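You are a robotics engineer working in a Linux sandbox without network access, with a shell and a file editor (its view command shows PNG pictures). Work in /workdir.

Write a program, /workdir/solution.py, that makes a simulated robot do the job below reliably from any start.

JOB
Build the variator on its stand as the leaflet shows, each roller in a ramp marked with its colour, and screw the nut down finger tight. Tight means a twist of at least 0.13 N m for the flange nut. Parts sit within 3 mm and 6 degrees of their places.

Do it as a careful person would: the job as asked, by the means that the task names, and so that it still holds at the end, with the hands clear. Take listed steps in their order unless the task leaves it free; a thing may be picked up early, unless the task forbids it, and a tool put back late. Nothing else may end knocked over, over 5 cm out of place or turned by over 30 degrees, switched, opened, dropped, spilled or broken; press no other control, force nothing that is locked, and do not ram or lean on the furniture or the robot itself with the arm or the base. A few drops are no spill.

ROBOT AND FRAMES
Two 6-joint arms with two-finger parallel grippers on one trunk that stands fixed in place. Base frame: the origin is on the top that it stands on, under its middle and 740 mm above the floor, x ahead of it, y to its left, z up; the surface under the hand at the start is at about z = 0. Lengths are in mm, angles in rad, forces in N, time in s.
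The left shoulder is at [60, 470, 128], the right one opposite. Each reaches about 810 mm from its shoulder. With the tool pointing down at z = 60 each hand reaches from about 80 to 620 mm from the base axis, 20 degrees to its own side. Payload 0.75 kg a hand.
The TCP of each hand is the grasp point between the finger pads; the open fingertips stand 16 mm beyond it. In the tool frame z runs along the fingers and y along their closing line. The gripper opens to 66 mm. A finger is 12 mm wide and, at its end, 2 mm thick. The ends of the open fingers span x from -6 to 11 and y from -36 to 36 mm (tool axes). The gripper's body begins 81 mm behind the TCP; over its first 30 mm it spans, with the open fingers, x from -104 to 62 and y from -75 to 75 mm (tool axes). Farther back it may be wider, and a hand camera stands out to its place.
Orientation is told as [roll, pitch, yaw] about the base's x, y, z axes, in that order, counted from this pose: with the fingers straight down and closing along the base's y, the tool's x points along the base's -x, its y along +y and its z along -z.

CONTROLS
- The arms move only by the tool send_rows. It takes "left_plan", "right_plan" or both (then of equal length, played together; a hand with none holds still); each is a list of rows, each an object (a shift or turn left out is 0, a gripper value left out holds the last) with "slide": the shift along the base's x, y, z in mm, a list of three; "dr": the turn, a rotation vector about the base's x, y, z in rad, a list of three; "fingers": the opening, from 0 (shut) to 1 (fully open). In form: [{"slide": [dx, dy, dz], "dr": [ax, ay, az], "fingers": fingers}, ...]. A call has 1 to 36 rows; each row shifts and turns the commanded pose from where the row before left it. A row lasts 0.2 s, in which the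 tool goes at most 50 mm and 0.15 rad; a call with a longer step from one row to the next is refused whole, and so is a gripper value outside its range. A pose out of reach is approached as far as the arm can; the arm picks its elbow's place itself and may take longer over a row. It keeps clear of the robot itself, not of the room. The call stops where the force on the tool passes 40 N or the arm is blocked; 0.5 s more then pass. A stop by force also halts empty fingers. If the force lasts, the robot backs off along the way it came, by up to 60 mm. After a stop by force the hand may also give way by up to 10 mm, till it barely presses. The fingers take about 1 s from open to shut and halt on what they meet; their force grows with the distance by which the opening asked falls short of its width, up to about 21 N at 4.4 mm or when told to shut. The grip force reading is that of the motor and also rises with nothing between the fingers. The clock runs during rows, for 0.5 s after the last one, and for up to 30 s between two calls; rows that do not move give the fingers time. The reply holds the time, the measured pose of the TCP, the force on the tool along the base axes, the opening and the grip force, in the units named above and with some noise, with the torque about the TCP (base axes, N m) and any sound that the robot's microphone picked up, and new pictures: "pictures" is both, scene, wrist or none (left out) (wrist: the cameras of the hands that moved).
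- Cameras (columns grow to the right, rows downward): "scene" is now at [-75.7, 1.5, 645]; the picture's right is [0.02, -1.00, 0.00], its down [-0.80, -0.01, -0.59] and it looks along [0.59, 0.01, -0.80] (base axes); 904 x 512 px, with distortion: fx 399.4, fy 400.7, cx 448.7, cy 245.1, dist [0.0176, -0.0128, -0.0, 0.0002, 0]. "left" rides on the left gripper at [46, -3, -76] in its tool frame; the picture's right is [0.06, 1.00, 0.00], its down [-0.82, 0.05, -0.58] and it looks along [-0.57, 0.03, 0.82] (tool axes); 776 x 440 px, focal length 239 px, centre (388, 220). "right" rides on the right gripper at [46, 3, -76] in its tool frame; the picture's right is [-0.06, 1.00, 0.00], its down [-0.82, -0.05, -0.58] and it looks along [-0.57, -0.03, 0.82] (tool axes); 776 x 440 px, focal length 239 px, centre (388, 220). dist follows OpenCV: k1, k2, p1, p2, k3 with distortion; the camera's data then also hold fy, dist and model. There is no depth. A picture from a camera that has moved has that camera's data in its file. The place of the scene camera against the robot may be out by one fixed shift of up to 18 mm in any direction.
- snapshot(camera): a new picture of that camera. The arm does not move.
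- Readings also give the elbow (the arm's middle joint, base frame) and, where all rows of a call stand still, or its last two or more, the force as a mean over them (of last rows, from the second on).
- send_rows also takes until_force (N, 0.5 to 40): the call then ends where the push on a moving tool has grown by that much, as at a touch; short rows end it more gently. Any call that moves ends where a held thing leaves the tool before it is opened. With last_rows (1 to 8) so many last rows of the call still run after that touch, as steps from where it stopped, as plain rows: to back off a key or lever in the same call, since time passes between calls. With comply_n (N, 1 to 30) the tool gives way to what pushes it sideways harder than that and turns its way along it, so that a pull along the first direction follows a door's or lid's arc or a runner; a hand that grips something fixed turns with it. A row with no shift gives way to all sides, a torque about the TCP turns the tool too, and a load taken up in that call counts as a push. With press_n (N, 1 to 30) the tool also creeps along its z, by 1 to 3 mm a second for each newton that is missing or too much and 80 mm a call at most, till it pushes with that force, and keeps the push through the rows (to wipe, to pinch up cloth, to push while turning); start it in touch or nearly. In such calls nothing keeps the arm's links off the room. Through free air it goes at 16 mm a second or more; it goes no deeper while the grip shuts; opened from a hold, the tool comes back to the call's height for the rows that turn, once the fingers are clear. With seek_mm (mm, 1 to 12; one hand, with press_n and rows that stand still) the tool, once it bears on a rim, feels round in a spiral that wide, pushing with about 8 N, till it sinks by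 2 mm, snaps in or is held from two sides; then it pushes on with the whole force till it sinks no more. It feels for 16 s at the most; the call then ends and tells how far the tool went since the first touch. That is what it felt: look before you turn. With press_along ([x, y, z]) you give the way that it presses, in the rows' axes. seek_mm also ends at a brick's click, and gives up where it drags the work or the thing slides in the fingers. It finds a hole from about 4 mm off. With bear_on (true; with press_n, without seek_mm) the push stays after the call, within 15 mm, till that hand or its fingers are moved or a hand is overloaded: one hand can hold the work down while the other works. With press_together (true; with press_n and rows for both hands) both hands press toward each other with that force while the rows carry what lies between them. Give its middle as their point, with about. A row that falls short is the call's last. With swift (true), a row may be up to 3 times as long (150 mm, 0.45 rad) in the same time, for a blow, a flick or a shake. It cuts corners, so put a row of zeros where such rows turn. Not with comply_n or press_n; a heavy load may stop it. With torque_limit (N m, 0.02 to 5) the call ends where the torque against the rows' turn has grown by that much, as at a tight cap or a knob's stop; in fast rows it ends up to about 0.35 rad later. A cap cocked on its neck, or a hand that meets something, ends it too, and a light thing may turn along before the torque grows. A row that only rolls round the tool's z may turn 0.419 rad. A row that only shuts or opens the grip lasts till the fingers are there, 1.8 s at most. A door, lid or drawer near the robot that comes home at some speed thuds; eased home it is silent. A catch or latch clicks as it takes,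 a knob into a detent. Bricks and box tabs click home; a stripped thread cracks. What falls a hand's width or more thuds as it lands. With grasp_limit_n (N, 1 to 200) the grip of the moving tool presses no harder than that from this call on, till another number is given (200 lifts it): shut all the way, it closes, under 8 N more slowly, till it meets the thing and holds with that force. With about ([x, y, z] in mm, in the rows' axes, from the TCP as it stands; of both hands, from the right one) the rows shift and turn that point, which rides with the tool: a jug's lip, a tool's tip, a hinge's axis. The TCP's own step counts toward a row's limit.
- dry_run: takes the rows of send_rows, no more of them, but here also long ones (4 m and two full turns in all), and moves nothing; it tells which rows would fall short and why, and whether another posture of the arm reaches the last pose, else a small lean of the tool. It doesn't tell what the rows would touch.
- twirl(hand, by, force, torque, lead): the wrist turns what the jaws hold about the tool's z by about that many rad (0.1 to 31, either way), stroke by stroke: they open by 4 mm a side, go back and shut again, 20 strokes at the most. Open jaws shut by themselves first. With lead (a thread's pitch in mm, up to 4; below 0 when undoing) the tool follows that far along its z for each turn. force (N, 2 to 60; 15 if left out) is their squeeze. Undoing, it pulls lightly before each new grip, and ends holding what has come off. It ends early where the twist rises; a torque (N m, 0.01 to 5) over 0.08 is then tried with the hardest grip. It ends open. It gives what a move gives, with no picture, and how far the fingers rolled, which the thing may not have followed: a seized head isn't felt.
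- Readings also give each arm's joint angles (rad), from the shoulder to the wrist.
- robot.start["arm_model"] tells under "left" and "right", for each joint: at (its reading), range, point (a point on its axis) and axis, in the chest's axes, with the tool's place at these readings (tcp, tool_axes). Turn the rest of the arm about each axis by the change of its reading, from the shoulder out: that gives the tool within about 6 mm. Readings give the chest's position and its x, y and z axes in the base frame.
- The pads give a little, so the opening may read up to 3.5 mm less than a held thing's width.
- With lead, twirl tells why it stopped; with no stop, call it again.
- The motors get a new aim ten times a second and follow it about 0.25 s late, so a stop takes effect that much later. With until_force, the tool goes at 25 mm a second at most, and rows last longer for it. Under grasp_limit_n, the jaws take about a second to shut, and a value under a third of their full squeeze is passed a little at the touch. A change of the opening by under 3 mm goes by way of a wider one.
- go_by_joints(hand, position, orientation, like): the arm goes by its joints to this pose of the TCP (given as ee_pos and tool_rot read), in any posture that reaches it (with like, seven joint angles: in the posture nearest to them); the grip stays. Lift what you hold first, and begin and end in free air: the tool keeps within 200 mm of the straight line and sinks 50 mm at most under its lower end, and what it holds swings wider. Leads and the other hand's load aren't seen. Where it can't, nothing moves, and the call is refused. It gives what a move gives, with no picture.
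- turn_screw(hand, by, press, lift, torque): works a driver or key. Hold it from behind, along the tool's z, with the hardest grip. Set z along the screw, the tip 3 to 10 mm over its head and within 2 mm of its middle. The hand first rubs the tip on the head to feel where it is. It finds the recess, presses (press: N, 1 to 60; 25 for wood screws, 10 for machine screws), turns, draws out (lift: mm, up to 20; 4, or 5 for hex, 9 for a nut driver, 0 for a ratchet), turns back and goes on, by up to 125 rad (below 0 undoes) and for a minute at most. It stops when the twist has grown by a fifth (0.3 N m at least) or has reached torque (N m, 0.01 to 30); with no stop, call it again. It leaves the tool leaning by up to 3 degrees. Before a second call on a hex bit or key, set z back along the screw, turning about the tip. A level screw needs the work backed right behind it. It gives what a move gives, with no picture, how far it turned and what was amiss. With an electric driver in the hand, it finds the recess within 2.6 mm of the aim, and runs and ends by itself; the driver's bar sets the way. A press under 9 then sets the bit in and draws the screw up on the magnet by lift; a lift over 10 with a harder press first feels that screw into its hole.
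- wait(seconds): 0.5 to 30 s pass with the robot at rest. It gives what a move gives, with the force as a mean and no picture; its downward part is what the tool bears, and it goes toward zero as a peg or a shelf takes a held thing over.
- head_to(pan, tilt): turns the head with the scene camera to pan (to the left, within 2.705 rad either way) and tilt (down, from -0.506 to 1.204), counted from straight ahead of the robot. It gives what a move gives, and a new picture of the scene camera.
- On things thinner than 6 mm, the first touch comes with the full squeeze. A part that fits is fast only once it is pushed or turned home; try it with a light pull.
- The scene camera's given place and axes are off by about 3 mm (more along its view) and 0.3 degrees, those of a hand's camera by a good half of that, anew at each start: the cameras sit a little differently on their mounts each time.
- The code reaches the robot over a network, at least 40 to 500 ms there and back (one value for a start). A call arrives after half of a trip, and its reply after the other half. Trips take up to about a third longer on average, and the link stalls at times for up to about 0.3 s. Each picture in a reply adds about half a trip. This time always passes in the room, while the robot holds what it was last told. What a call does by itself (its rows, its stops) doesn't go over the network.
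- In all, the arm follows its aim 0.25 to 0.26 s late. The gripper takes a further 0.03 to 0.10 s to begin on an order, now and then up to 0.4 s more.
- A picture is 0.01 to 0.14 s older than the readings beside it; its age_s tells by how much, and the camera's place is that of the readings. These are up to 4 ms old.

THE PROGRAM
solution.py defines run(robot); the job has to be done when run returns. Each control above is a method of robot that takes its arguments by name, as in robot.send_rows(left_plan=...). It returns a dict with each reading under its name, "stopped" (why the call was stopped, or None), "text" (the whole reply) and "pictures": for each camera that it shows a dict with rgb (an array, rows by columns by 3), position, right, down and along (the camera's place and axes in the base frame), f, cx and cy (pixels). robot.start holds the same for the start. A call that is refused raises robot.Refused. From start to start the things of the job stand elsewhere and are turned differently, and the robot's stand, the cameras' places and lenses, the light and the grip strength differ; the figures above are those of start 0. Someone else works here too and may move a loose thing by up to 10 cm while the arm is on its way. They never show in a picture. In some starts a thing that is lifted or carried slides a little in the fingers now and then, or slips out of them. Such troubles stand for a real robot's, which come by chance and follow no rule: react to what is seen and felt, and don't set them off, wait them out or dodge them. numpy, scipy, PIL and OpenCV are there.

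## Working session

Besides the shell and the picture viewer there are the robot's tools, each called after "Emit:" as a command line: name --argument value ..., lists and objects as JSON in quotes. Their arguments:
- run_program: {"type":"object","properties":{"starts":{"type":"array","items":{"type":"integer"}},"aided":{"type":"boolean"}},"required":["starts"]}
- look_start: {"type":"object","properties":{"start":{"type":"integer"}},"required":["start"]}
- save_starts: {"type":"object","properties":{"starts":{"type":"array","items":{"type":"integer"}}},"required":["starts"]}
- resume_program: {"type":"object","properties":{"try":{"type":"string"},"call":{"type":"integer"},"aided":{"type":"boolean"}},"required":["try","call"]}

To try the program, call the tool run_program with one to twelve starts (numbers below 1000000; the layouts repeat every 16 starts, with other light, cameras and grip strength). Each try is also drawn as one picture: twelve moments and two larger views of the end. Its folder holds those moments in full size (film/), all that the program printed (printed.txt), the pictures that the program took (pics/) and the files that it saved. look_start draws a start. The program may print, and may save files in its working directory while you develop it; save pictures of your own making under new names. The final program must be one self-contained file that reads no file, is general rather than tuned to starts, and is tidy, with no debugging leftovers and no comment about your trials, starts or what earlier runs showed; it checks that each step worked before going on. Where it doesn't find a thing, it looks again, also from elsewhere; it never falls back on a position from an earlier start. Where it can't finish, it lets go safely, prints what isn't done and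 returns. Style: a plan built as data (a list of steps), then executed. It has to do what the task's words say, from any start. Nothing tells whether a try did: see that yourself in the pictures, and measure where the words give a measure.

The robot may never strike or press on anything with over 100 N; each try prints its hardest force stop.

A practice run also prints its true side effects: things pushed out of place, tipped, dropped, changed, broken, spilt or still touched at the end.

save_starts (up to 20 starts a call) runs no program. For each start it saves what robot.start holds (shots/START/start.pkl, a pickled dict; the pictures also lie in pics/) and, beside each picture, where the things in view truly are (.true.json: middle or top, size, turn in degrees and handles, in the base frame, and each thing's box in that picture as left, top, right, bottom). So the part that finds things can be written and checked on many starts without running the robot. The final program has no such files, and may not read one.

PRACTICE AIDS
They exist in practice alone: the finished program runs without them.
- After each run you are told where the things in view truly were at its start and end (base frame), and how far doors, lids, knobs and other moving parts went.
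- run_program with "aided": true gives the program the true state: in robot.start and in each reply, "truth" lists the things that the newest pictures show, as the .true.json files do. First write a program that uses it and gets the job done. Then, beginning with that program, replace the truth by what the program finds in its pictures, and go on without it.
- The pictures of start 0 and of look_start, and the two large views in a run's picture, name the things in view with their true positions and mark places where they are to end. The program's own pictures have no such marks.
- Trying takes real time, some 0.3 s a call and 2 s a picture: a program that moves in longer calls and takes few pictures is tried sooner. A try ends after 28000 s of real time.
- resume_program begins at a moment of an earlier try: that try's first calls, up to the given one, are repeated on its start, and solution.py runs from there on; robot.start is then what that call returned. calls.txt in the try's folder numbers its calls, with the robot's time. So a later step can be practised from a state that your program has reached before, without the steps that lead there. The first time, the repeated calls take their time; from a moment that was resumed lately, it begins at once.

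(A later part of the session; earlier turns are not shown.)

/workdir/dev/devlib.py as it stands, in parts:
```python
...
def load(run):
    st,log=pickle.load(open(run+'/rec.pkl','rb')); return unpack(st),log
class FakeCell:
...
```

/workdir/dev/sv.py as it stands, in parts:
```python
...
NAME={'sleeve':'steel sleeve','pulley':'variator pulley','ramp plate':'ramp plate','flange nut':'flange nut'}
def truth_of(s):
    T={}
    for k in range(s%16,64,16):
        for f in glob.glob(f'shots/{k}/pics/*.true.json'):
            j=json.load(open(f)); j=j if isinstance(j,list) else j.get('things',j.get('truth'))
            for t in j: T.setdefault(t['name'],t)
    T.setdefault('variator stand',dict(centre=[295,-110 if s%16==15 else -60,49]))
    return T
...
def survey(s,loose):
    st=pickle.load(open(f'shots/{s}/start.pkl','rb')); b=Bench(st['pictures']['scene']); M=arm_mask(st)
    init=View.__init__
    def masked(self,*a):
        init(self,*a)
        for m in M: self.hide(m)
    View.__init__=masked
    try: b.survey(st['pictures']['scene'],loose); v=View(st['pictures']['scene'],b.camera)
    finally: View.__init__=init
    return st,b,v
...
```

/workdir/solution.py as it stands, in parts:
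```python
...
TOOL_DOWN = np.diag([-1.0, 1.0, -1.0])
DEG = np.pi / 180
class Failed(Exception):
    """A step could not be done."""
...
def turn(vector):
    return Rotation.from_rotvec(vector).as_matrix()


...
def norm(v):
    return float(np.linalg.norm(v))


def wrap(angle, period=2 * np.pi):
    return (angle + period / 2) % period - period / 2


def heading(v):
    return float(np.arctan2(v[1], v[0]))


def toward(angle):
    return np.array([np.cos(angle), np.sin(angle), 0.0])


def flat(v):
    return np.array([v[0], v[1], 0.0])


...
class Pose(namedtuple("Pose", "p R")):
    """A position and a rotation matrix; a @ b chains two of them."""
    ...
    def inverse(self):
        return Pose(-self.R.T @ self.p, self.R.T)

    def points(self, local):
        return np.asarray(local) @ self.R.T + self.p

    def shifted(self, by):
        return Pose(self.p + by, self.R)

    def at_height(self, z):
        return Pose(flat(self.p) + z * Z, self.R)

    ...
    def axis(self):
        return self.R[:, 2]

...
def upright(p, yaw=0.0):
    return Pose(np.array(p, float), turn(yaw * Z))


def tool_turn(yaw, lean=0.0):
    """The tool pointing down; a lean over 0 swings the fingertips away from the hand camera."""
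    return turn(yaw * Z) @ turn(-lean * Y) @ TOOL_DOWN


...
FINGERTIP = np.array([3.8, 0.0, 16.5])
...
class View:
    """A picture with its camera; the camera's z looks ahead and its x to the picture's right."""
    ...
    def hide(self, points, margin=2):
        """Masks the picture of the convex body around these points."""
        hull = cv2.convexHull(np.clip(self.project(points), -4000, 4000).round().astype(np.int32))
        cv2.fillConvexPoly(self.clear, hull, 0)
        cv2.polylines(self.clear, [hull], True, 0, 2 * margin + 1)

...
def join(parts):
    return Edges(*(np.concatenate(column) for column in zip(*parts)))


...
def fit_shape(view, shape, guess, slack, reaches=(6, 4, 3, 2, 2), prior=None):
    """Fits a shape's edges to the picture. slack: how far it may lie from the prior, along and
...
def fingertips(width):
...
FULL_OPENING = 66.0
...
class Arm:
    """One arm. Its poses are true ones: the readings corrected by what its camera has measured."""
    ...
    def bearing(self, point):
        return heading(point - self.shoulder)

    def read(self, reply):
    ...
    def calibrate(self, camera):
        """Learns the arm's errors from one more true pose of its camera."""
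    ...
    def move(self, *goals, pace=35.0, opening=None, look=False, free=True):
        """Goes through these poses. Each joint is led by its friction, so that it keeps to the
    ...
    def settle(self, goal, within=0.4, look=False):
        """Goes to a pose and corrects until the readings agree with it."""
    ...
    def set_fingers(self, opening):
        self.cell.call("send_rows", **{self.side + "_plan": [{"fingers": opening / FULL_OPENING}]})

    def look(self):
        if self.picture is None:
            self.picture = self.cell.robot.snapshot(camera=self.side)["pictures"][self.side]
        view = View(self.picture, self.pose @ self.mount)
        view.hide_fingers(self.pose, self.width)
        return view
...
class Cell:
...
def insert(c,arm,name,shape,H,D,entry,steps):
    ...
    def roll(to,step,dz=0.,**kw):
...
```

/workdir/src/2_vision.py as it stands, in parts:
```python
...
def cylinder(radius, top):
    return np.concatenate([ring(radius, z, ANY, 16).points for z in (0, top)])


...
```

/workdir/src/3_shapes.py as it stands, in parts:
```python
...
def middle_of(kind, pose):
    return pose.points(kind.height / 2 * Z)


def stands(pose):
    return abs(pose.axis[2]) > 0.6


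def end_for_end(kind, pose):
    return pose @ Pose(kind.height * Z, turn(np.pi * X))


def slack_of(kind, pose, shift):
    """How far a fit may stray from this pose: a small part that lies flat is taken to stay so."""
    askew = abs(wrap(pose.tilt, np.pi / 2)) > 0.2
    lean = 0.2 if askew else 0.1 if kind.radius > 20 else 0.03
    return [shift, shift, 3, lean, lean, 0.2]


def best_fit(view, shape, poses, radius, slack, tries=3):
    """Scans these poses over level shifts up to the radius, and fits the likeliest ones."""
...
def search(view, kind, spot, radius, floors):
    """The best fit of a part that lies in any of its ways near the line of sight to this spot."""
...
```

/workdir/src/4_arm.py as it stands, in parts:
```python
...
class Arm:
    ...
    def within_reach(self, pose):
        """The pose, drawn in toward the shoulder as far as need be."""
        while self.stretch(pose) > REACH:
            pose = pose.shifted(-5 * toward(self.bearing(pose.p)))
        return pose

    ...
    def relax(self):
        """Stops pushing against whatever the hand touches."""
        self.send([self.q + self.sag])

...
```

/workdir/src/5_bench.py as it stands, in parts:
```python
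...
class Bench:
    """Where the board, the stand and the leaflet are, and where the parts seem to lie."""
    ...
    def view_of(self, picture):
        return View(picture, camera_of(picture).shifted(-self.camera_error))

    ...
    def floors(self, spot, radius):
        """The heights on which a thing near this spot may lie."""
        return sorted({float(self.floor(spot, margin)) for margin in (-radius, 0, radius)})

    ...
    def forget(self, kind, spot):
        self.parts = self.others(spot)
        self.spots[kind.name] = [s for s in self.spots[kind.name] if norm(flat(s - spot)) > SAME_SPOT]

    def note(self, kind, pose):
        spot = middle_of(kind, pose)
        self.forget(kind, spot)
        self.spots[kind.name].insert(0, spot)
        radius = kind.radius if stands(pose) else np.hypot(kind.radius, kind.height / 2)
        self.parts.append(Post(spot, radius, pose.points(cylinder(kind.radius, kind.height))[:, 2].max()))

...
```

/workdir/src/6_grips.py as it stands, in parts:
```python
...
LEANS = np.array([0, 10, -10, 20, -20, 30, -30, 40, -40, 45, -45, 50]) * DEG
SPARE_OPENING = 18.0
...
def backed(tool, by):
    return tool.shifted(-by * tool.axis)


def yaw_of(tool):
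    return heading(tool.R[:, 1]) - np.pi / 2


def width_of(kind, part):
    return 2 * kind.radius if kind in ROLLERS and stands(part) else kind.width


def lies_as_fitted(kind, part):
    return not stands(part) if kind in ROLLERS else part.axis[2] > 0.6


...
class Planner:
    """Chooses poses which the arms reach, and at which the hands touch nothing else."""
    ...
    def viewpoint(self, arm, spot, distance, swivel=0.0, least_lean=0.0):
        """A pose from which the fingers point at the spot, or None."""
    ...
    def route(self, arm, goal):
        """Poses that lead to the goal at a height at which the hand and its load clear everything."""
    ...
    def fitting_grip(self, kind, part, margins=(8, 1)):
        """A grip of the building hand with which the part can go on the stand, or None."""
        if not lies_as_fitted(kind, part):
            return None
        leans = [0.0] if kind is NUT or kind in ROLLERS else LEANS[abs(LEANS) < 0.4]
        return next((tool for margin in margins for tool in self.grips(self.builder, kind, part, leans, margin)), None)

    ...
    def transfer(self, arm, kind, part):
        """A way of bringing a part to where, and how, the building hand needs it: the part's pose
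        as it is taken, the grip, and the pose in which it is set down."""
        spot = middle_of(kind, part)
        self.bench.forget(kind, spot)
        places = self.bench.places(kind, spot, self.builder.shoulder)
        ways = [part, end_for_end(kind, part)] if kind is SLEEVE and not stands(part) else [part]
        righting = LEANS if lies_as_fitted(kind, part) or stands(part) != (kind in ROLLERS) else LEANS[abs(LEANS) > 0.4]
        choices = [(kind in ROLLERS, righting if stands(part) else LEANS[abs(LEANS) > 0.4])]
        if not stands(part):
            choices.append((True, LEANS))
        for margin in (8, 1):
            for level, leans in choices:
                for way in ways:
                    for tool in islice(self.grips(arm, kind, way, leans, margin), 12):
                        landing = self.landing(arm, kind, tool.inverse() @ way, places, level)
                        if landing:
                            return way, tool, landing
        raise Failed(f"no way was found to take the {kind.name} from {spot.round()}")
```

```bash
cd /workdir && python - <<'E'
s=open('src/6_grips.py').read()
a=s.index('        righting = LEANS'); b=s.index('        for margin in (8, 1):\n            for level')
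s=s[:a]+'''        choices = [(not stands(part), LEANS)]
        if not lies_as_fitted(kind, part):
            choices.insert(0, (stands(part), LEANS[abs(LEANS) > 0.4]))
'''+s[b:]
open('src/6_grips.py','w').write(s)
E
cat > src/7_cell.py <<'E'


# ---------------------------------------------------------------- handling the parts

HEAD_POSES = [(0.0, 0.95), (0.3, 1.0), (-0.3, 1.0)]
FOUND = 0.5                                                    # share of edges that shows a part

# The uppermost thing on the stand, from which the hands take their bearings: its shape and pose,
# and the height of its foot on the stand.
Landmark = namedtuple("Landmark", "shape pose seat")


class Cell:
    """The robot at its bench: it finds parts, takes them and carries them."""

    def __init__(self, robot):
        self.robot = robot
        self.arms = self.left, self.right = Arm(self, "left"), Arm(self, "right")
        self.bench = self.planner = self.landmark = None
        self.loose = [SLEEVE, PULLEY, PLATE, NUT] + 3 * ROLLERS

    def call(self, control, **arguments):
        reply = getattr(self.robot, control)(**arguments)
        for arm in self.arms:
            arm.read(reply)
        return reply

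    def travel(self, arm, goal, opening=None, look=False):
        arm.move(*self.planner.route(arm, goal), pace=22.0 if arm.hold else 35.0, opening=opening, look=look)

    def park(self, arm):
        home = Pose(flat(arm.shoulder) + [270, 0, 200], TOOL_DOWN)
        if norm(arm.pose.p - home.p) < 30:
            return
        if self.planner:
            self.travel(arm, home)
        else:
            arm.move(arm.within_reach(arm.pose.at_height(max(arm.pose.p[2], home.p[2]))), home)

    def survey(self, head=0):
        """Clears the scene camera's view and looks the bench over."""
        for arm in sorted(self.arms, key=lambda arm: abs(arm.pose.p[1] - arm.shoulder[1])):
            self.park(arm)
        pan, tilt = HEAD_POSES[head % len(HEAD_POSES)]
        picture = self.call("head_to", pan=pan, tilt=tilt)["pictures"]["scene"]
        if self.bench:
            self.bench.survey(self.bench.view_of(picture), self.loose)
            return
        bench = Bench(picture)
        bench.survey(bench.view_of(picture), self.loose)
        bench.fixtures += [Post(spot, 36, RAIL_TOP) for kind in ROLLERS for spot in bench.spots[kind.name][:3]]
        self.bench, self.planner = bench, Planner(bench, self.right)
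        self.landmark = Landmark(bare_stand, bench.stand, 0.0)

    def call_up(self, arm):
        """Makes room for an arm, and has it measure its errors against the stand if it hasn't yet."""
        self.park(self.left if arm is self.right else self.right)
        if len(arm.sightings) >= 2:
            return
        shape, known, _ = self.landmark
        tips = []
        for swivel, lean, distance in ((-0.55, 0, 150), (0.45, 0.3, 130), (-1.35, 0.15, 125)):
            tool = self.planner.viewpoint(arm, self.bench.stand.p, distance, swivel, lean)
            if tool is None:
                continue
            self.travel(arm, tool, FULL_OPENING, look=True)
            fit = fit_shape(View(arm.picture, arm.mount), fingertips(arm.width), upright(np.zeros(3)),
                            [2, 2, 2, 1e-4, 1e-4, 1e-4], (10, 7, 5, 3, 2, 2))
            if fit.share > max(tips, default=FOUND):
                arm.mount = arm.mount.shifted(-fit.pose.p)
                tips.append(fit.share)
            view, slack = arm.look(), [20, 20, 20, 0.1, 0.1, 0.1]
            poses = [Pose(known.p + dz * Z, turn(a * DEG * Z) @ known.R) for a in range(-9, 10, 3) for dz in (-10, 0, 10)]
            fit = best_fit(view, shape, poses, 25 if arm.sightings else 50, slack)
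            fit = fit_shape(view, shape, fit.pose, slack, (12, 8, 6, 4, 3, 2, 2))
            if fit.share > FOUND:
                arm.calibrate(known @ fit.pose.inverse() @ view.camera)
        if len(arm.sightings) < 2:
            raise Failed(f"the {arm.side} hand's camera did not make out the stand")

    # -- finding

    def inspect(self, kind, spot):
        """Looks closely at a spot; gives the arm that looked and the part's pose, or None."""
        left, right = (norm(flat(spot - arm.shoulder)) for arm in self.arms)
        arm = self.right if right < max(left, 590) else self.left
        self.call_up(arm)
        tool = self.planner.viewpoint(arm, spot, 80)
        if tool is None:
            return None
        self.travel(arm, tool, FULL_OPENING, look=True)
        fit = search(arm.look(), kind, spot, 28, self.bench.floors(spot, kind.radius + 15))
        if fit.share < FOUND:
            return None
        self.bench.forget(kind, spot)
        self.bench.note(kind, fit.pose)
        return arm, fit.pose

    def find(self, kind):
        """Looks where the part was last seen, and then ever more widely."""
        for again, count in enumerate((1, 2, 3, 4)):
            if again:
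                self.survey(again - 1)
            for spot in self.bench.spots[kind.name][:count]:
                found = self.inspect(kind, spot)
                if found:
                    return found
        raise Failed(f"no {kind.name} was found")

    # -- taking and setting down

    def follow(self, arm, kind, part, shift):
        """The part's pose as the hand sees it now."""
        fit = fit_shape(arm.look(), kind.shape, part, slack_of(kind, part, shift), (2 * shift, 6, 4, 3, 2, 2))
        if fit.share < 0.8 * FOUND or norm(fit.pose.p - part.p) > 2.5 * shift:
            raise Failed(f"the {kind.name} is no longer where it was seen")
        return fit.pose

    def pick(self, arm, kind, part, tool):
        """Takes a part with this grip, looking again on the way in."""
        grip, width = part.inverse() @ tool, width_of(kind, part)
        tips = tool.points(FINGERTIP)
        clear = 8 + np.max((tips - part.points(cylinder(min(kind.radius, 16), kind.height))) @ tool.axis)
        self.travel(arm, backed(tool, clear + 15), width + SPARE_OPENING)
        arm.move(backed(tool, clear), pace=12.0, look=True)
        part = self.follow(arm, kind, part, 5)
        arm.move(backed(part @ grip, clear - 4), part @ grip, pace=8.0)
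        for _ in range(3):
            arm.settle(part @ grip, 0.7)
            part = self.follow(arm, kind, part, 3)
            if norm((part @ grip).p - arm.pose.p) < 1.3:
                break
        held = arm.pose.inverse() @ part
        arm.set_fingers(0)
        if abs(arm.width - width + 0.7) > 2.5:
            arm.set_fingers(width + SPARE_OPENING)
            raise Failed(f"the fingers did not close well on the {kind.name}")
        self.bench.forget(kind, middle_of(kind, part))
        arm.hold = Hold(kind, held.shifted(-held.points(kind.grip * Z)[1] * Y), arm.width)
        arm.move(arm.within_reach(arm.pose.shifted(22 * Z)), pace=10.0, look=True)
        self.check_hold(arm)

    def check_hold(self, arm):
        """Measures how the part lies in the fingers; it may have slid or swung there."""
        kind, held, _ = arm.hold
        view, slack = arm.look(upright(np.zeros(3))), [2, 0.7, 2, 0.02, 0.05, 0.02]
        fit = fit_shape(view, kind.shape, held, slack)
        if fit.share < FOUND:
            pivot = Pose(held.points(kind.grip * Z), np.eye(3))
            poses = [(pivot @ Pose(dz * Z, turn(a * DEG * Y)) @ pivot.inverse()) @ held
                     for dz in (-3, 0, 3, 6, 10) for a in range(-24, 25, 8)]
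            slid = best_fit(view, kind.shape, poses, 6, slack)
            fit = slid if slid.share > fit.share + 0.1 else fit
        if fit.share > 0.5 * FOUND:
            arm.hold = arm.hold._replace(pose=fit.pose)

    def let_go(self, arm, spare, rise):
        arm.relax()
        arm.set_fingers(arm.width + spare)
        arm.move(arm.within_reach(arm.pose.shifted(rise * Z)), pace=10.0, free=False)

    def set_down(self, arm, landing):
        kind = arm.hold.kind
        self.travel(arm, landing.shifted(14 * Z) @ arm.hold.pose.inverse(), look=True)
        self.check_hold(arm)
        tool = landing @ arm.hold.pose.inverse()
        arm.move(tool.shifted(6 * Z), pace=8.0)
        for depth in (2, 6, 10):
            arm.move(tool.shifted(-depth * Z), pace=4.0, free=False)
            if arm.pose.p[2] > tool.p[2] - depth + 1.8:
                break
        self.let_go(arm, SPARE_OPENING, 25)
        self.bench.note(kind, landing)

    def put_aside(self, arm):
        """Sets down whatever the hand holds."""
        kind, held, _ = arm.hold
        places = self.bench.places(kind, arm.pose.p, self.right.shoulder)
        for level in (kind in ROLLERS, kind not in ROLLERS):
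            landing = self.planner.landing(arm, kind, held, places, level)
            if landing:
                return self.set_down(arm, landing)
        raise Failed(f"no place was found for the {kind.name}")

    def fetch(self, kind):
        """Gets a part into the right hand, passing it over or setting it upright first if need be."""
        for arm in self.arms:
            if arm.hold:
                self.put_aside(arm)
        for _ in range(5):
            arm, part = self.find(kind)
            tool = self.planner.fitting_grip(kind, part) if arm is self.right else None
            if tool:
                return self.pick(arm, kind, part, tool)
            part, tool, landing = self.planner.transfer(arm, kind, part)
            self.pick(arm, kind, part, tool)
            self.set_down(arm, landing)
        raise Failed(f"the {kind.name} could not be brought within reach")
E
cat > src/8_job.py <<'E'


# ---------------------------------------------------------------- building the variator

LEAFLET_SPIN = -90 * DEG                                       # the leaflet has a red ramp on the right
THIRD = 120 * DEG
RAMP_ENTRY, RAMP_REST, RAMP_HEIGHT = 29.5, 27.6, 16.4          # a roller's middle in the pulley's frame
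PITCH = 1.25
STROKE = 2.6                                                   # the last joint swings this far each way
TIGHT = 0.13


class Builder(Cell):
    """The steps of the job. Each has a check that goes by what the right hand sees or feels."""

    def __init__(self, robot):
        super().__init__(robot)
        self.twist = 0.0

    def on_stand(self, height, spin=0.0):
        """A pose on the stand's axis, turned by the spin against the uppermost thing on it."""
        return self.landmark.pose @ upright((height - self.landmark.seat) * Z, spin)

    def take_bearings(self, view, slack=1.5):
        """Measures the uppermost thing on the stand anew."""
        shape, pose, _ = self.landmark
        fit = fit_shape(view, shape, pose, [slack, slack, 1, 0.004, 0.004, 0.05], (4 * slack, 6, 4, 3, 2, 2))
        if fit.share > 0.8 * FOUND and fit.count > 40:
            self.landmark = self.landmark._replace(pose=upright(fit.pose.p, fit.pose.yaw))
        return fit

    def view_past_load(self, arm):
        view = arm.look()
        kind, held, _ = arm.hold
        view.hide((arm.pose @ held).points(cylinder(kind.radius, kind.height)))
        return view

    def view_stand(self, lean=0.0):
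        arm = self.right
        self.call_up(arm)
        swivel = np.clip(wrap(yaw_of(arm.pose) - arm.bearing(self.bench.stand.p)), -1.0, 1.0) if lean == 0 else 0.0
        self.travel(arm, self.planner.viewpoint(arm, self.on_stand(SHAFT_TOP - 20).p, 55, swivel, lean), FULL_OPENING, look=True)
        return arm.look()

    def handiest(self, seats):
        """Of these equal poses for the held part, the one that turns the wrist least."""
        arm = self.right
        return min(seats, key=lambda seat: abs(wrap(yaw_of(seat @ arm.hold.pose.inverse()) - arm.bearing(seat.p))))

    # -- fitting a part

    def gap(self, seat):
        """How far the held part is above this pose."""
        return float(((self.right.pose @ self.right.hold.pose).p - seat.p)[2])

    def steer(self, part, **manner):
        self.right.move(part @ self.right.hold.pose.inverse(), **manner)

    def feel_in(self, seat, gap):
        """Circles with a light push until the part, which has met an edge, sinks."""
        arm = self.right
        spin = 2.5 * DEG if arm.hold.kind is PLATE else 0.0
        for radius in (0.8, 1.6, 2.6):
            for a in np.arange(7) * 60 * DEG:
                part = Pose(seat.p + radius * toward(a) + (gap - 5) * Z, turn(spin * np.cos(2 * a) * radius * Z) @ seat.R)
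                self.steer(part, pace=1.5, free=False)
                if self.gap(seat) < gap - 2.5:
                    return
        raise Failed(f"the {arm.hold.kind.name} does not go in")

    def lower(self, seat):
        """Lowers the held part, stage by stage, until it bears on its seat."""
        gap = self.gap(seat)
        for _ in range(20):
            aim = gap - 8 if gap > 8 else -3.0
            self.steer(seat.shifted(aim * Z), pace=4.0, free=False)
            gap = self.gap(seat)
            if aim < 0 and gap < 2.5:
                return
            if gap > aim + 4:
                self.check_hold(self.right)
                gap = self.gap(seat)
                if gap > 2.5:
                    self.feel_in(seat, gap)
                    gap = self.gap(seat)
        raise Failed(f"the {self.right.hold.kind.name} does not reach its seat")

    def fit_in(self, seat_of, entry):
        """Brings the held part to its seat, which it begins to enter from this far above."""
        arm = self.right
        self.travel(arm, seat_of().shifted((entry + 12) * Z) @ arm.hold.pose.inverse(), look=True)
        for tries_left in (2, 1, 0):
            self.check_hold(arm)
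            self.take_bearings(self.view_past_load(arm))
            seat = seat_of()
            self.steer(seat.shifted((entry + 3) * Z), pace=6.0)
            arm.settle(seat.shifted((entry + 3) * Z) @ arm.hold.pose.inverse())
            try:
                return self.lower(seat)
            except Failed:
                if not arm.hold:
                    raise
                self.steer(seat.shifted((entry + 12) * Z), pace=5.0, free=False, look=True)
                if not tries_left:
                    raise

    def mount(self, kind):
        """Slides the sleeve, the pulley or the ramp plate down the shaft."""
        self.fetch(kind)
        first = LEAFLET_SPIN - wrap(self.bench.stand.yaw, np.pi) + self.bench.stand.yaw if kind is PULLEY else 0.0
        spins = np.arange(0, 2 * np.pi, 10 * DEG if kind is SLEEVE else THIRD)
        if kind is PULLEY:
            spins += LEAFLET_SPIN - self.landmark.pose.yaw
        spin = self.handiest([self.on_stand(kind.seat, a) for a in spins]).yaw - self.landmark.pose.yaw
        self.fit_in(lambda: self.on_stand(kind.seat, spin), kind.entry - kind.seat)
        self.let_go(self.right, 13, 25)

    def is_mounted(self, kind):
        view = self.view_stand(0.3)
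        spins = [0] if kind is SLEEVE else range(0, 120, 6)
        seats = [self.on_stand(kind.seat, a * DEG) for a in spins]
        fit = best_fit(view, kind.shape, seats, 2, [1, 1, 3, 0.02, 0.02, 0.1])
        if fit.share < FOUND or abs(fit.pose.p[2] - seats[0].p[2]) > 2.5:
            return False
        spin = wrap(fit.pose.yaw - self.landmark.pose.yaw, THIRD)
        if kind is PLATE and abs(spin) > 4 * DEG:
            return False
        if kind is SLEEVE:
            self.landmark = self.landmark._replace(shape=sleeved_stand)
        else:
            self.landmark = Landmark(pulley if kind is PULLEY else covered_pulley, self.on_stand(kind.seat, spin), kind.seat)
        self.take_bearings(view)
        self.loose.remove(kind)
        self.bench.fixtures.append(Post(self.bench.stand.p, kind.radius, BOARD[2] + kind.seat + kind.height - 12 * (kind is PLATE)))
        return True

    # -- the rollers

    def in_ramp(self, ramp, radius):
        """The pose of a roller in this ramp; ramps count from a red one."""
        at = self.on_stand(PULLEY.seat + RAMP_HEIGHT, ramp * 60 * DEG)
        return at @ Pose(np.array([radius, -RED_ROLLER.height / 2, 0]), turn(-np.pi / 2 * X))

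    def lay_roller(self, kind, ramp):
        self.fetch(kind)
        arm = self.right
        held = arm.hold.pose
        spin = heading(held.R.T @ Z) + np.pi / 2

        def seat_of():
            ways = [self.in_ramp(ramp, RAMP_ENTRY)]
            ways.append(end_for_end(kind, ways[0]))
            tools = [Pose(way.p, turn((heading(way.axis * np.sign(held.axis[1])) - np.pi / 2) * Z) @ TOOL_DOWN @ held.R) for way in ways]
            return self.handiest(tools)

        self.fit_in(seat_of, 10)
        self.let_go(arm, 9, 25)

    def is_laid(self, kind, ramp):
        view = self.view_stand()
        self.take_bearings(view)
        seat = self.in_ramp(ramp, RAMP_REST)
        fit = best_fit(view, kind.shape, [seat], 4, [3, 3, 1, 0.03, 0.03, 0.1])
        off = self.on_stand(0, ramp * 60 * DEG).R.T @ (middle_of(kind, fit.pose) - middle_of(kind, seat))
        if fit.share < FOUND or np.any(abs(off) > [6, 2.8, 2.5]):
            return False
        self.loose.remove(kind)
        return True

    # -- the nut

    def see_nut(self, view):
        """The nut on the shaft, or None."""
        poses = [self.on_stand(height, a * DEG) for height in np.arange(NUT.seat, SHAFT_TOP, 2.0) for a in range(0, 60, 10)]
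        fit = best_fit(view, nut, poses, 1, [0.5, 0.5, 3, 0.01, 0.01, 0.2])
        return fit.pose if fit.share > 0.7 * FOUND else None

    def start_nut(self):
        """Sets the nut on the shaft's end and gives it its first turns."""
        self.fetch(NUT)
        arm, rest = self.right, SHAFT_TOP - 5.3
        spin = self.handiest([self.on_stand(rest, a * DEG) for a in range(0, 360, 10)]).yaw - self.landmark.pose.yaw
        self.fit_in(lambda: self.on_stand(rest, spin), SHAFT_TOP - rest)
        arm.move(arm.pose.shifted(-5 * Z), pace=3.0, free=False)
        arm.roll(STROKE + 0.2 - arm.order[5], 0.12, torque_limit=0.25)
        arm.relax()
        arm.set_fingers(30)

    def nut_is_on(self):
        pose = self.see_nut(self.view_stand())
        if pose and NUT in self.loose:
            self.loose.remove(NUT)
        return pose is not None

    def grip_nut(self):
        """Takes the nut by two flats, with the wrist wound back; gives its height over its seat."""
        arm = self.right
        if norm(flat(arm.pose.p - self.landmark.pose.p)) > 4 or arm.pose.tilt < np.pi - 0.1 or arm.pose.p[2] > 110:
            above = Pose(self.on_stand(SHAFT_TOP + 32).p, tool_turn(arm.bearing(self.bench.stand.p) + 1.5))
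            self.travel(arm, above, 32)
        arm.roll(-STROKE - arm.order[5], 0.41, look=True)
        view = arm.look()
        self.take_bearings(view)
        pose = self.see_nut(view)
        if pose is None:
            raise Failed("the nut is not seen on the shaft")
        yaw = yaw_of(arm.pose)
        yaw += wrap(pose.yaw + np.pi / 2 - yaw + 0.2, 60 * DEG) - 0.2
        tool = Pose(pose.p + (NUT.grip - NUT.depth + FINGERTIP[2]) * Z, tool_turn(yaw))
        arm.move(tool, pace=6.0)
        arm.settle(tool, 0.8)
        arm.set_fingers(0)
        if abs(arm.width - NUT.width + 0.7) > 2:
            arm.set_fingers(30)
            raise Failed("the fingers did not close well on the nut")
        return pose.p[2] - self.on_stand(NUT.seat).p[2]

    def tighten_nut(self):
        """Screws the nut down, stroke by stroke, until the twist has grown well past the least."""
        arm, idle = self.right, []
        for _ in range(16):
            height = self.grip_nut()
            end = STROKE + 0.15
            if height > 5:
                arm.move(arm.pose.shifted(-3 * Z), pace=3.0, free=False)
            while arm.order[5] < end - 0.01:
                stopped = arm.roll(min(end - arm.order[5], 2.0), 0.14 if height > 2.5 else 0.07, torque_limit=0.2)
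                if stopped or arm.twist > np.median(idle or [0.05]) + 0.15:
                    break
                idle.append(arm.twist)
            else:
                arm.relax()
                arm.set_fingers(30)
                continue
            for _ in range(8):
                self.twist = arm.twist - np.median(idle or [0.05])
                if self.twist > 2.2 * TIGHT or arm.order[5] > arm.limits[5, 1] - 0.08:
                    break
                arm.roll(0.03, 0.015)
            arm.relax()
            arm.set_fingers(30)
            if self.twist > 1.7 * TIGHT:
                return arm.move(arm.pose.shifted(25 * Z), pace=10.0, free=False)
        raise Failed("the nut does not come tight")

    def nut_is_tight(self):
        view = self.view_stand(0.45)
        self.take_bearings(view)
        pose = self.see_nut(view)
        return pose is not None and pose.p[2] < self.on_stand(NUT.seat + 1.8).p[2] and self.twist > TIGHT

    # -- beginning and end

    def get_ready(self):
        self.survey()
        self.call_up(self.right)

    def is_ready(self):
        return len(self.right.sightings) >= 2

    def clear_hands(self):
        for arm in self.arms:
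            if arm.hold:
                self.put_aside(arm)
            self.park(arm)

    def hands_are_clear(self):
        return all(not arm.hold and arm.pose.p[2] > 150 for arm in self.arms)


# ---------------------------------------------------------------- the plan

Step = namedtuple("Step", "title action check arguments")

PLAN = [
    Step("find the stand and the parts", Builder.get_ready, Builder.is_ready, ()),
    Step("slide the sleeve onto the shaft", Builder.mount, Builder.is_mounted, (SLEEVE,)),
    Step("slide the pulley onto the sleeve", Builder.mount, Builder.is_mounted, (PULLEY,)),
    *(Step(f"lay {kind.name} {n + 1} in a ramp of its colour", Builder.lay_roller, Builder.is_laid, (kind, 2 * n + first))
      for first, kind in enumerate(ROLLERS) for n in range(3)),
    Step("set the ramp plate on, its slides over the ribs", Builder.mount, Builder.is_mounted, (PLATE,)),
    Step("start the flange nut on the thread", Builder.start_nut, Builder.nut_is_on, ()),
    Step("screw the flange nut down finger tight", Builder.tighten_nut, Builder.nut_is_tight, ()),
    Step("take the hands clear", Builder.clear_hands, Builder.hands_are_clear, ()),
]
TRIES = 5


def carry_out(builder, step):
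    """Tries a step until its check passes, and tells whether it did."""
    for _ in range(TRIES):
        try:
            step.action(builder, *step.arguments)
        except (Failed, builder.robot.Refused) as trouble:
            print(f"{step.title}: {trouble}")
        try:
            if not any(arm.hold for arm in builder.arms) and step.check(builder, *step.arguments):
                return True
        except (Failed, builder.robot.Refused) as trouble:
            print(f"checking '{step.title}': {trouble}")
    return False


def run(robot):
    builder = Builder(robot)
    for number, step in enumerate(PLAN):
        if not carry_out(builder, step):
            carry_out(builder, PLAN[-1])
            print("Not done: " + "; ".join(step.title for step in PLAN[number:-1] or [step]))
            return
    print(f"The variator is built; the nut took {builder.twist:.2f} N m.")
E
cat > dev/hooks.py <<'E'


# ======== development harness (not part of the final program)
import pickle, traceback, glob, os, sys, time, functools
np.set_printoptions(precision=1,suppress=True,linewidth=200)
cv2.setNumThreads(1)
REPLAY=None
class Recorder:
    def __init__(s,robot):
        s.r=robot; s.Refused=getattr(robot,'Refused',KeyError); s.log=[]; s.t=0; s.old=[]; s.truth=[]
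        if REPLAY:
            st,log=pickle.load(open(glob.glob('/workdir/runs/'+REPLAY[0]+'*')[0]+'/rec.pkl','rb')); s.st=st; s.start=s.unpack(st); s.old=log[:REPLAY[1]]
        else: s.start=robot.start; s.st=s.pack(s.start,'start')
    def pack(s,r,tag):
        r=dict(r); out={}
        for k,p in (r.get('pictures') or {}).items():
            f=os.path.abspath(f'rec/{tag}_{k}.png'); os.makedirs('rec',exist_ok=True); cv2.imwrite(f,p['rgb'][...,::-1],[cv2.IMWRITE_PNG_COMPRESSION,1]); out[k]={**p,'rgb':f}
        r['pictures']=out; return r
    def unpack(s,r):
        r=dict(r); r['pictures']={k:{**p,'rgb':cv2.imread(p['rgb'])[...,::-1].copy()} for k,p in r['pictures'].items()}; return r
    def __getattr__(s,name):
        def f(**a):
            n=len(s.log)
            if n<len(s.old):
                assert s.old[n][0]==name,(n,name,s.old[n][0]); s.log.append(s.old[n]); r=s.unpack(s.old[n][2])
                if n+1==len(s.old): print('---- live')
            else:
                r=getattr(s.r,name)(**a); s.log.append((name,a,s.pack(r,n+1)))
                if n%20==0: s.dump()
            s.t=r.get('t',s.t); s.last=r
            if r.get('truth'): s.truth=r['truth']
            if r.get('stopped'): say('STOPPED',r['stopped'])
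            if r.get('sound'): say('SOUND',r['sound'])
            return r
        return f
    def dump(s): pickle.dump((s.st,s.log),open('rec.pkl','wb'))
REC=None; DEPTH=[0]; FITS=[]
def say(*a): print('%4d %3d'%(REC.t,len(REC.log)),'  '*DEPTH[0],*a,flush=True)
def show(x):
    if isinstance(x,Kind): return x.name
    if isinstance(x,Arm): return x.side
    if isinstance(x,Fit): return 'fit%s sh%.2f n%d'%(show(x.pose),x.share,x.count)
    if isinstance(x,Pose): return '%s<t%.0f y%.0f>'%(x.p,min(x.tilt,np.pi-x.tilt)/DEG,(yaw_of(x) if x.tilt>2 else x.yaw if x.tilt<1.2 else heading(x.axis))/DEG)
    if isinstance(x,View) or callable(x): return ''
    if isinstance(x,(tuple,list)): return '('+' '.join(map(show,x))+')'
    if isinstance(x,float): return '%.2f'%x
    return str(x)
def traced(cls,name,after=None,quiet=False):
    f=getattr(cls,name)
    @functools.wraps(f)
    def g(self,*a,**k):
        if not quiet: say(name,*map(show,a))
        DEPTH[0]+=1
        try: r=f(self,*a,**k)
        except Failed as e: say('FAILED',e); raise
        finally: DEPTH[0]-=1
        if quiet or r is not None or after: say(name,'->',show(r) if r is not None else '',after(self,*a) if after else '')
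        return r
    setattr(cls,name,g); return g
def watched(name):
    f=globals()[name]
    def g(view,what,*a,**k):
        g0=getattr(watched,'inside',0); watched.inside=g0+1
        try: r=f(view,what,*a,**k)
        finally: watched.inside=g0
        if not g0 and view.rgb.shape[0]==440:
            sh=what.shape if isinstance(what,Kind) else what; nm=what.name if isinstance(what,Kind) else next((k.name for k in ROLLERS if k.shape is sh),sh.__name__)
            pic=next(p['pictures'] for _,_,p in REC.log[::-1] if any(k!='scene' for k in p['pictures'])); pic=next(v for k,v in pic.items() if k!='scene')
            FITS.append((len(REC.log),nm,pic,tuple(view.camera),cv2.imencode('.png',(view.clear*255).astype(np.uint8))[1],tuple(r.pose),r.share))
            g1=a[0] if name!='best_fit' else a[0][0]
            say('#%d'%(len(FITS)-1),nm,show(r),'d',r.pose.p-(g1.p if isinstance(g1,Pose) else g1))
        return r
    globals()[name]=g
def truth(name): return [(t['centre'],t.get('yaw'),t.get('tilt')) for t in REC.truth if name in t['name']]
def instrument():
    global PLAN
    for n in('fit_shape','best_fit','search'): watched(n)
    for n in('inspect','pick','set_down','put_aside','feel_in'): traced(Builder,n)
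    traced(Builder,'survey',lambda s,*a:{k:show(v[:3]) for k,v in s.bench.spots.items()})
    traced(Builder,'lower',lambda s,seat:'gap %.1f %s'%(s.gap(seat),truth(s.right.hold.kind.name.split()[-1]) if s.right.hold.kind not in ROLLERS else ''))
    traced(Builder,'grip_nut',lambda s:'w %.1f %s'%(s.right.width,truth('nut')),True)
    traced(Planner,'transfer',quiet=True)
    traced(Arm,'calibrate',lambda s,c:'%s %s'%(s.errors[:6]/DEG,s.errors[6:12]),True)
    traced(Arm,'set_fingers',lambda s,o:'%s w %.1f'%(round(o),s.width),True)
    traced(Arm,'roll',lambda s,*a:'q %.2f lag %.3f twist %.2f z %.1f'%(s.q[5],s.order[5]-s.q[5],s.twist,s.pose.p[2]),True)
    new={}
    for st in PLAN:
        for f in(st.action,st.check):
            if f.__name__ not in new: new[f.__name__]=traced(Builder,f.__name__)
    PLAN=[st._replace(action=new[st.action.__name__],check=new[st.check.__name__]) for st in PLAN]
run0=run
def run(robot):
    global REC
    REC=Recorder(robot); out=sys.stdout; sys.stdout=open('out.txt','w'); t0=time.process_time()
    try: instrument(); run0(REC)
    except Exception: traceback.print_exc(file=sys.stdout)
    import resource; print('cpu %.0f mem %d'%(time.process_time()-t0,resource.getrusage(0).ru_maxrss//1000))
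    sys.stdout.close(); sys.stdout=out; REC.dump(); pickle.dump(FITS,open('fits.pkl','wb'))
E
cat > dev/build.sh <<'E'
#!/bin/sh
cd /workdir; cat src/*.py dev/hooks.py "$@" > solution.py; python -c "import solution" && wc -l solution.py; rm -rf __pycache__
E
chmod +x dev/build.sh; dev/build.sh
cat > dev/pl.py <<'E'
# offline test of survey + planner from true poses
import sys; sys.path.insert(0,'dev')
from sv import *
exec(open('dev/hooks.py').read().split('def show')[1].split('def traced')[0].join(['def show','']))
np.set_printoptions(precision=0)
for s in [int(a) for a in sys.argv[1:]]:
    T=truth_of(s); st=pickle.load(open(f'shots/{s}/start.pkl','rb')); c=Cell(FakeCell(st)); b=Bench(st['pictures']['scene'])
    off=flat(b.stand.p-T['variator stand']['centre']); P={}
    for a in c.arms: a.errors[6:9]=off
    b.spots={k.name:[] for k in c.loose}
    for K in(SLEEVE,PULLEY,PLATE,NUT):
        t=T[NAME[K.name]]; R=turn(t['yaw']*DEG*Z)
        if t['tilt']>60: R=turn(np.pi/2*Y)
        elif t['tilt']>20: R=turn(t['tilt']*DEG*Y)@R
        P[K.name]=Pose(t['centre']+off-R[:,2]*K.height/2,R); b.note(K,P[K.name])
    for x in(246,301):
        for y in(-195,-257,-319):
            p=np.array([x,y-50*(s%16==15),19.])+off; b.parts.append(Post(p,11,28)); b.fixtures.append(Post(p,36,13.5))
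    pl=Planner(b,c.right)
    for K in(SLEEVE,PULLEY,PLATE,NUT):
        part=P[K.name]; o=f'{s} {K.name[-6:]}'; t0=time.time()
        for _ in range(4):
            spot=middle_of(K,part); l,r=(norm(flat(spot-a.shoulder)) for a in c.arms); arm=c.right if r<max(l,590) else c.left
            if pl.viewpoint(arm,spot,80) is None: o+=' NOVIEW'
            g=pl.fitting_grip(K,part) if arm is c.right else None
            if g: o+=' direct'+show(g); b.forget(K,spot); break
            try: way,g,part=pl.transfer(arm,K,part)
            except Failed as e: o+=' FAIL'; break
            o+=f' {arm.side[0]}:'+show(g)+'->'+show(part@way.inverse()@g); b.note(K,part)
        if '->' in o or 'FAIL' in o or 'NOV' in o or '<t0' not in o: print(o,'%.1fs'%(time.time()-t0))
        b.fixtures.append(Post(b.stand.p,K.radius,10+K.seat+K.height))
E
python dev/pl.py $(seq 0 15)
```

```text
1700 solution.py
0 sleeve r:[195.  10.  23.]<t0 y0>->[138.  15.  23.]<t0 y-250> r:[147. -10.  24.]<t40 y-250>->[ 411. -288.   44.]<t50 y-61> direct[ 409. -275.   48.]<t0 y29> 0.8s
0 pulley l:[322. 189.  46.]<t0 y-48>->[134. -40.  36.]<t0 y-82> direct[134. -33.  36.]<t0 y83> 0.3s
1 sleeve l:[366. 260.  48.]<t0 y-36>->[131. -31.  39.]<t0 y-82> direct[131. -24.  39.]<t0 y83> 0.3s
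1 pulley l:[306. 112.  46.]<t0 y-52>->[131.   1.  36.]<t0 y-81> direct[131.   8.  36.]<t0 y84> 0.3s
2 pulley l:[413. 140.  46.]<t0 y-37>->[140.  -3.  36.]<t0 y-80> direct[140.   4.  36.]<t0 y85> 0.3s
3 pulley l:[359. 219.  46.]<t0 y-40>->[120. -76.  36.]<t0 y-84> direct[120. -70.  36.]<t0 y81> 0.3s
3 ge nut r:[ 470. -160.   29.]<t9 y-176>->[ 409. -169.   30.]<t30 y-78> direct[ 408. -160.   31.]<t0 y42> 0.3s
4 ge nut l:[261. 100.  31.]<t0 y-80>->[149.  -2.  21.]<t0 y-79> direct[148.   0.  21.]<t0 y-259> 0.3s
5 sleeve l:[418.  64.  48.]<t0 y-44>->[141.  -6.  38.]<t0 y-80> direct[141.   1.  38.]<t0 y85> 0.3s
5 pulley l:[272. 118.  46.]<t0 y-62>->[133. -46.  36.]<t0 y-82> direct[133. -39.  36.]<t0 y83> 0.3s
6 sleeve l:[448.  97.  48.]<t0 y-68>->[144.  -1.  38.]<t0 y-80> direct[144.   6.  38.]<t0 y85> 0.3s
6 pulley l:[248. 166.  46.]<t0 y-65>->[136. -33.  36.]<t0 y-81> direct[136. -26.  36.]<t0 y84> 0.3s
7 sleeve r:[ 184. -154.   21.]<t30 y0>->[ 123. -153.   37.]<t60 y17> direct[ 132. -147.   38.]<t0 y77> 0.3s
7 pulley l:[351. 192.  46.]<t0 y-47>->[132.  -2.  36.]<t0 y-81> direct[131.   5.  36.]<t0 y84> 0.3s
8 sleeve direct[235.  83.  50.]<t10 y76> 0.0s
8 pulley l:[425. 200.  46.]<t0 y-36>->[128. -86.  36.]<t0 y-23> direct[126. -81.  36.]<t0 y82> 0.3s
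9 sleeve l:[456. 136.  48.]<t0 y-75>->[144.  -2.  38.]<t0 y-80> direct[144.   5.  38.]<t0 y85> 0.3s
9 pulley l:[351. 249.  46.]<t0 y-44>->[136. -34.  36.]<t0 y-81> direct[136. -27.  36.]<t0 y84> 0.3s
10 sleeve l:[446. 125.  48.]<t0 y-41>->[145.  -5.  38.]<t0 y-80> direct[144.   2.  38.]<t0 y85> 0.3s
10 pulley l:[326. 112.  46.]<t0 y-60>->[137. -37.  36.]<t0 y-81> direct[136. -30.  36.]<t0 y84> 0.3s
11 sleeve l:[350. 224.  48.]<t0 y-41>->[225.  30.  48.]<t0 y-69> direct[225.  36.  48.]<t0 y66> 0.3s
11 ge nut r:[396.  -8.  32.]<t10 y83>->[ 391. -127.   31.]<t10 y46> direct[ 393. -125.   31.]<t0 y46> 0.3s
12 sleeve l:[442.  24.  50.]<t10 y-55>->[145.  -5.  40.]<t10 y-80> direct[145.  -0.  39.]<t0 y85> 0.3s
12 pulley l:[265. 139.  46.]<t0 y-59>->[137. -31.  36.]<t0 y-81> direct[137. -24.  36.]<t0 y84> 0.3s
13 sleeve l:[422. 242.  48.]<t0 y-30>->[153. -66.  38.]<t0 y-80> direct[153. -60.  38.]<t0 y70> 0.3s
14 sleeve l:[449. 160.  48.]<t0 y-38>->[116.  45.  38.]<t0 y-83> NOVIEW direct[115.  52.  38.]<t0 y-263> 0.3s
14 ge nut l:[442.  16.  32.]<t10 y-73>->[155.   1.  21.]<t10 y-79> direct[155.   1.  21.]<t0 y-259> 0.3s
15 pulley l:[296. 123.  46.]<t0 y-50>->[134. -46.  36.]<t0 y-82> direct[134. -39.  36.]<t0 y83> 0.3s
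```

```bash
cd /workdir && python - <<'E'
s=open('src/8_job.py').read()
s=s.replace('''        first = LEAFLET_SPIN - wrap(self.bench.stand.yaw, np.pi) + self.bench.stand.yaw if kind is PULLEY else 0.0
''','')
a=s.index('    def in_ramp('); b=s.index('    def is_laid(')
s=s[:a]+'''    def in_ramp(self, ramp, radius):
        """Where a roller's middle is in this ramp, with x pointing outward; ramps count from a red one."""
        return self.on_stand(PULLEY.seat + RAMP_HEIGHT, ramp * 60 * DEG) @ upright(radius * X)

    def lay_roller(self, kind, ramp):
        self.fetch(kind)
        arm = self.right
        about_face = abs(wrap(self.in_ramp(ramp, 0).yaw - arm.bearing(self.bench.stand.p))) > np.pi / 2

        def seat_of():
            middle = self.in_ramp(ramp, RAMP_ENTRY)
            R = tool_turn(middle.yaw + about_face * np.pi) @ arm.hold.pose.R
            return Pose(middle.p - kind.height / 2 * R[:, 2], R)

        self.fit_in(seat_of, 10)
        self.let_go(arm, 9, 25)

'''+s[b:]
s=s.replace('''        seat = self.in_ramp(ramp, RAMP_REST)
        fit = best_fit(view, kind.shape, [seat], 4, [3, 3, 1, 0.03, 0.03, 0.1])
        off = self.on_stand(0, ramp * 60 * DEG).R.T @ (middle_of(kind, fit.pose) - middle_of(kind, seat))
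''','''        middle = self.in_ramp(ramp, RAMP_REST)
        seat = middle @ Pose(-kind.height / 2 * Y, turn(-np.pi / 2 * X))
        fit = best_fit(view, kind.shape, [seat], 4, [3, 3, 1, 0.03, 0.03, 0.1])
        off = middle.inverse().points(middle_of(kind, fit.pose))
''')
open('src/8_job.py','w').write(s)
s=open('src/7_cell.py').read()
s=s.replace('''        tool = self.planner.viewpoint(arm, spot, 80)
        if tool is None:''','''        tool = next(filter(None, (self.planner.viewpoint(arm, spot, 80, swivel) for swivel in (0, 0.7, -0.7, 1.4, -1.4))), None)
        if tool is None:''')
open('src/7_cell.py','w').write(s)
E
dev/build.sh
(for i in $(seq 1 300); do free -m | awk 'NR==2{print $3}'; sleep 10; done > v/mem.txt &)
```

```text
1697 solution.py
```

Emit:
run_program --starts '[2,3,7,12]' --aided true

```text
start 2: the program ran to its end; ended at 463 s after 222 calls; force stops 0; side effects: none; picture: runs/018_start2/film.png
truly, at the start (base frame, mm): steel sleeve middle [382.0, -94.0, 29.0], turned 41.0 degrees; variator pulley middle [401.0, 145.0, 24.0], turned -172.0 degrees; red roller middle [301.0, -195.0, 19.0], turned 0.0 degrees; green roller middle [246.0, -195.0, 19.0], turned 0.0 degrees; red roller middle [246.0, -257.0, 19.0], turned 0.0 degrees; green roller middle [301.0, -257.0, 19.0], turned 0.0 degrees; red roller middle [301.0, -319.0, 19.0], turned 0.0 degrees; green roller middle [246.0, -319.0, 19.0], turned 0.0 degrees; ramp plate middle [403.0, -306.0, 21.0], turned -54.0 degrees; flange nut middle [138.0, -128.0, 6.0], turned 4.0 degrees; brown shorts middle [365.0, 567.0, 38.0], its own corners (two of the hem, then the upper outer ends) [[376.0, 612.0, 5.0], [246.0, 603.0, 5.0], [247.0, 498.0, 10.0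], [395.0, 473.0, 6.0]], the middle of its top edge [290.0, 546.0, 5.0], 18% lying open; small yellow tub middle [345.0, 560.0, 43.0], turned -90.0 degrees; variator stand middle [295.0, -60.0, 49.0], turned -90.0 degrees; variator parts board middle [340.0, -60.0, 7.0], turned -90.0 degrees
truly, at the end (base frame, mm): steel sleeve middle [295.0, -60.0, 45.0], turned 49.0 degrees; variator pulley middle [295.0, -61.0, 49.0], turned 149.0 degrees; red roller middle [271.0, -47.0, 50.0], turned 149.0 degrees; green roller middle [271.0, -74.0, 50.0], turned 29.0 degrees; red roller middle [320.0, -48.0, 50.0], turned 29.0 degrees; green roller middle [320.0, -75.0, 50.0], turned -31.0 degrees; red roller middle [296.0, -89.0, 50.0], turned -91.0 degrees; green roller middle [296.0, -33.0, 50.0], turned -91.0 degrees; ramp plate middle [403.0, -306.0, 21.0], turned -54.0 degrees; flange nut middle [138.0, -128.0, 6.0], turned 4.0 degrees; brown shorts middle [365.0, 567.0, 38.0], its own corners (two of the hem, then the upper outer ends) [[376.0, 612.0, 5.0], [246.0, 603.0, 5.0], [247.0, 498.0, 10.0], [395.0, 473.0, 6.0]], the middle of its top edge [290.0, 546.0, 5.0], 18% lying open; small yellow tub middle [345.0, 560.0, 43.0], turned -90.0 degrees; red t-shirt middle [344.0, -784.0, 53.0], its own corners (two of the hem, then the upper outer ends) [[334.0, -719.0, 6.0], [308.0, -731.0, 5.0], [345.0, -698.0, 5.0], [237.0, -763.0, 58.0]], the middle of its top edge [307.0, -817.0, 107.0], 11% lying open; large white tub middle [235.0, -790.0, 43.0], turned -90.0 degrees; green t-shirt middle [106.0, -783.0, 53.0], its own corners (two of the hem, then the upper outer ends) [[171.0, -774.0, 6.0], [160.0, -748.0, 5.0], [192.0, -785.0, 5.0], [127.0, -676.0, 58.0]],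 the middle of its top edge [73.0, -746.0, 107.0], 11% lying open; variator stand middle [295.0, -60.0, 49.0], turned -90.0 degrees

start 3: the simulator could not run this start; take another

start 7: the simulator could not run this start; take another

start 12: the program ran to its end; ended at 435 s after 221 calls; force stops 0; side effects: none; picture: runs/018_start12/film.png
truly, at the start (base frame, mm): steel sleeve middle [434.0, 17.0, 29.0], turned -40.0 degrees; variator pulley middle [256.0, 134.0, 24.0], turned 91.0 degrees; red roller middle [301.0, -195.0, 19.0], turned 0.0 degrees; green roller middle [246.0, -195.0, 19.0], turned 0.0 degrees; red roller middle [246.0, -257.0, 19.0], turned 0.0 degrees; green roller middle [301.0, -257.0, 19.0], turned 0.0 degrees; red roller middle [301.0, -319.0, 19.0], turned 0.0 degrees; green roller middle [246.0, -319.0, 19.0], turned 0.0 degrees; ramp plate middle [426.0, -126.0, 21.0], turned 73.0 degrees; flange nut middle [158.0, -211.0, 6.0], turned -16.0 degrees; brown shorts middle [366.0, 566.0, 38.0], its own corners (two of the hem, then the upper outer ends) [[376.0, 612.0, 5.0], [246.0, 603.0, 5.0], [248.0, 498.0, 10.0], [396.0, 473.0, 6.0]], the middle of its top edge [290.0, 546.0, 5.0], 18% lying open; small yellow tub middle [345.0, 560.0, 43.0], turned -90.0 degrees; variator stand middle [295.0, -60.0, 49.0], turned -90.0 degrees; variator parts board middle [340.0, -60.0, 7.0], turned -90.0 degrees
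truly, at the end (base frame, mm): steel sleeve middle [295.0, -60.0, 45.0], turned -94.0 degrees; variator pulley middle [295.0, -60.0, 49.0], turned 30.0 degrees; red roller middle [319.0, -46.0, 50.0], turned 30.0 degrees; green roller middle [246.0, -195.0, 19.0], turned 0.0 degrees; red roller middle [270.0, -45.0, 50.0], turned 148.0 degrees; green roller middle [301.0, -257.0, 19.0], turned 0.0 degrees; red roller middle [331.0, -38.0, 61.0], turned 33.0 degrees; green roller middle [246.0, -319.0, 19.0], turned 0.0 degrees; ramp plate middle [426.0, -126.0, 21.0], turned 73.0 degrees; flange nut middle [158.0, -211.0, 6.0], turned -16.0 degrees; brown shorts middle [366.0, 566.0, 38.0], its own corners (two of the hem, then the upper outer ends) [[376.0, 612.0, 5.0], [246.0, 603.0, 5.0], [248.0, 498.0, 10.0], [396.0, 473.0, 6.0]], the middle of its top edge [290.0, 546.0, 5.0], 18% lying open; small yellow tub middle [345.0, 560.0, 43.0], turned -90.0 degrees; red t-shirt middle [343.0, -784.0, 53.0], its own corners (two of the hem, then the upper outer ends) [[334.0, -719.0, 6.0], [308.0, -731.0, 5.0], [345.0, -698.0, 5.0], [237.0, -763.0, 58.0]], the middle of its top edge [306.0, -817.0, 107.0], 11% lying open; large white tub middle [235.0, -790.0, 43.0], turned -90.0 degrees; green t-shirt middle [105.0, -783.0, 53.0], its own corners (two of the hem, then the upper outer ends) [[171.0, -774.0, 6.0], [159.0, -748.0, 5.0], [192.0, -785.0, 5.0], [127.0, -677.0, 58.0]], the middle of its top edge [73.0, -746.0, 107.0], 11% lying open
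```

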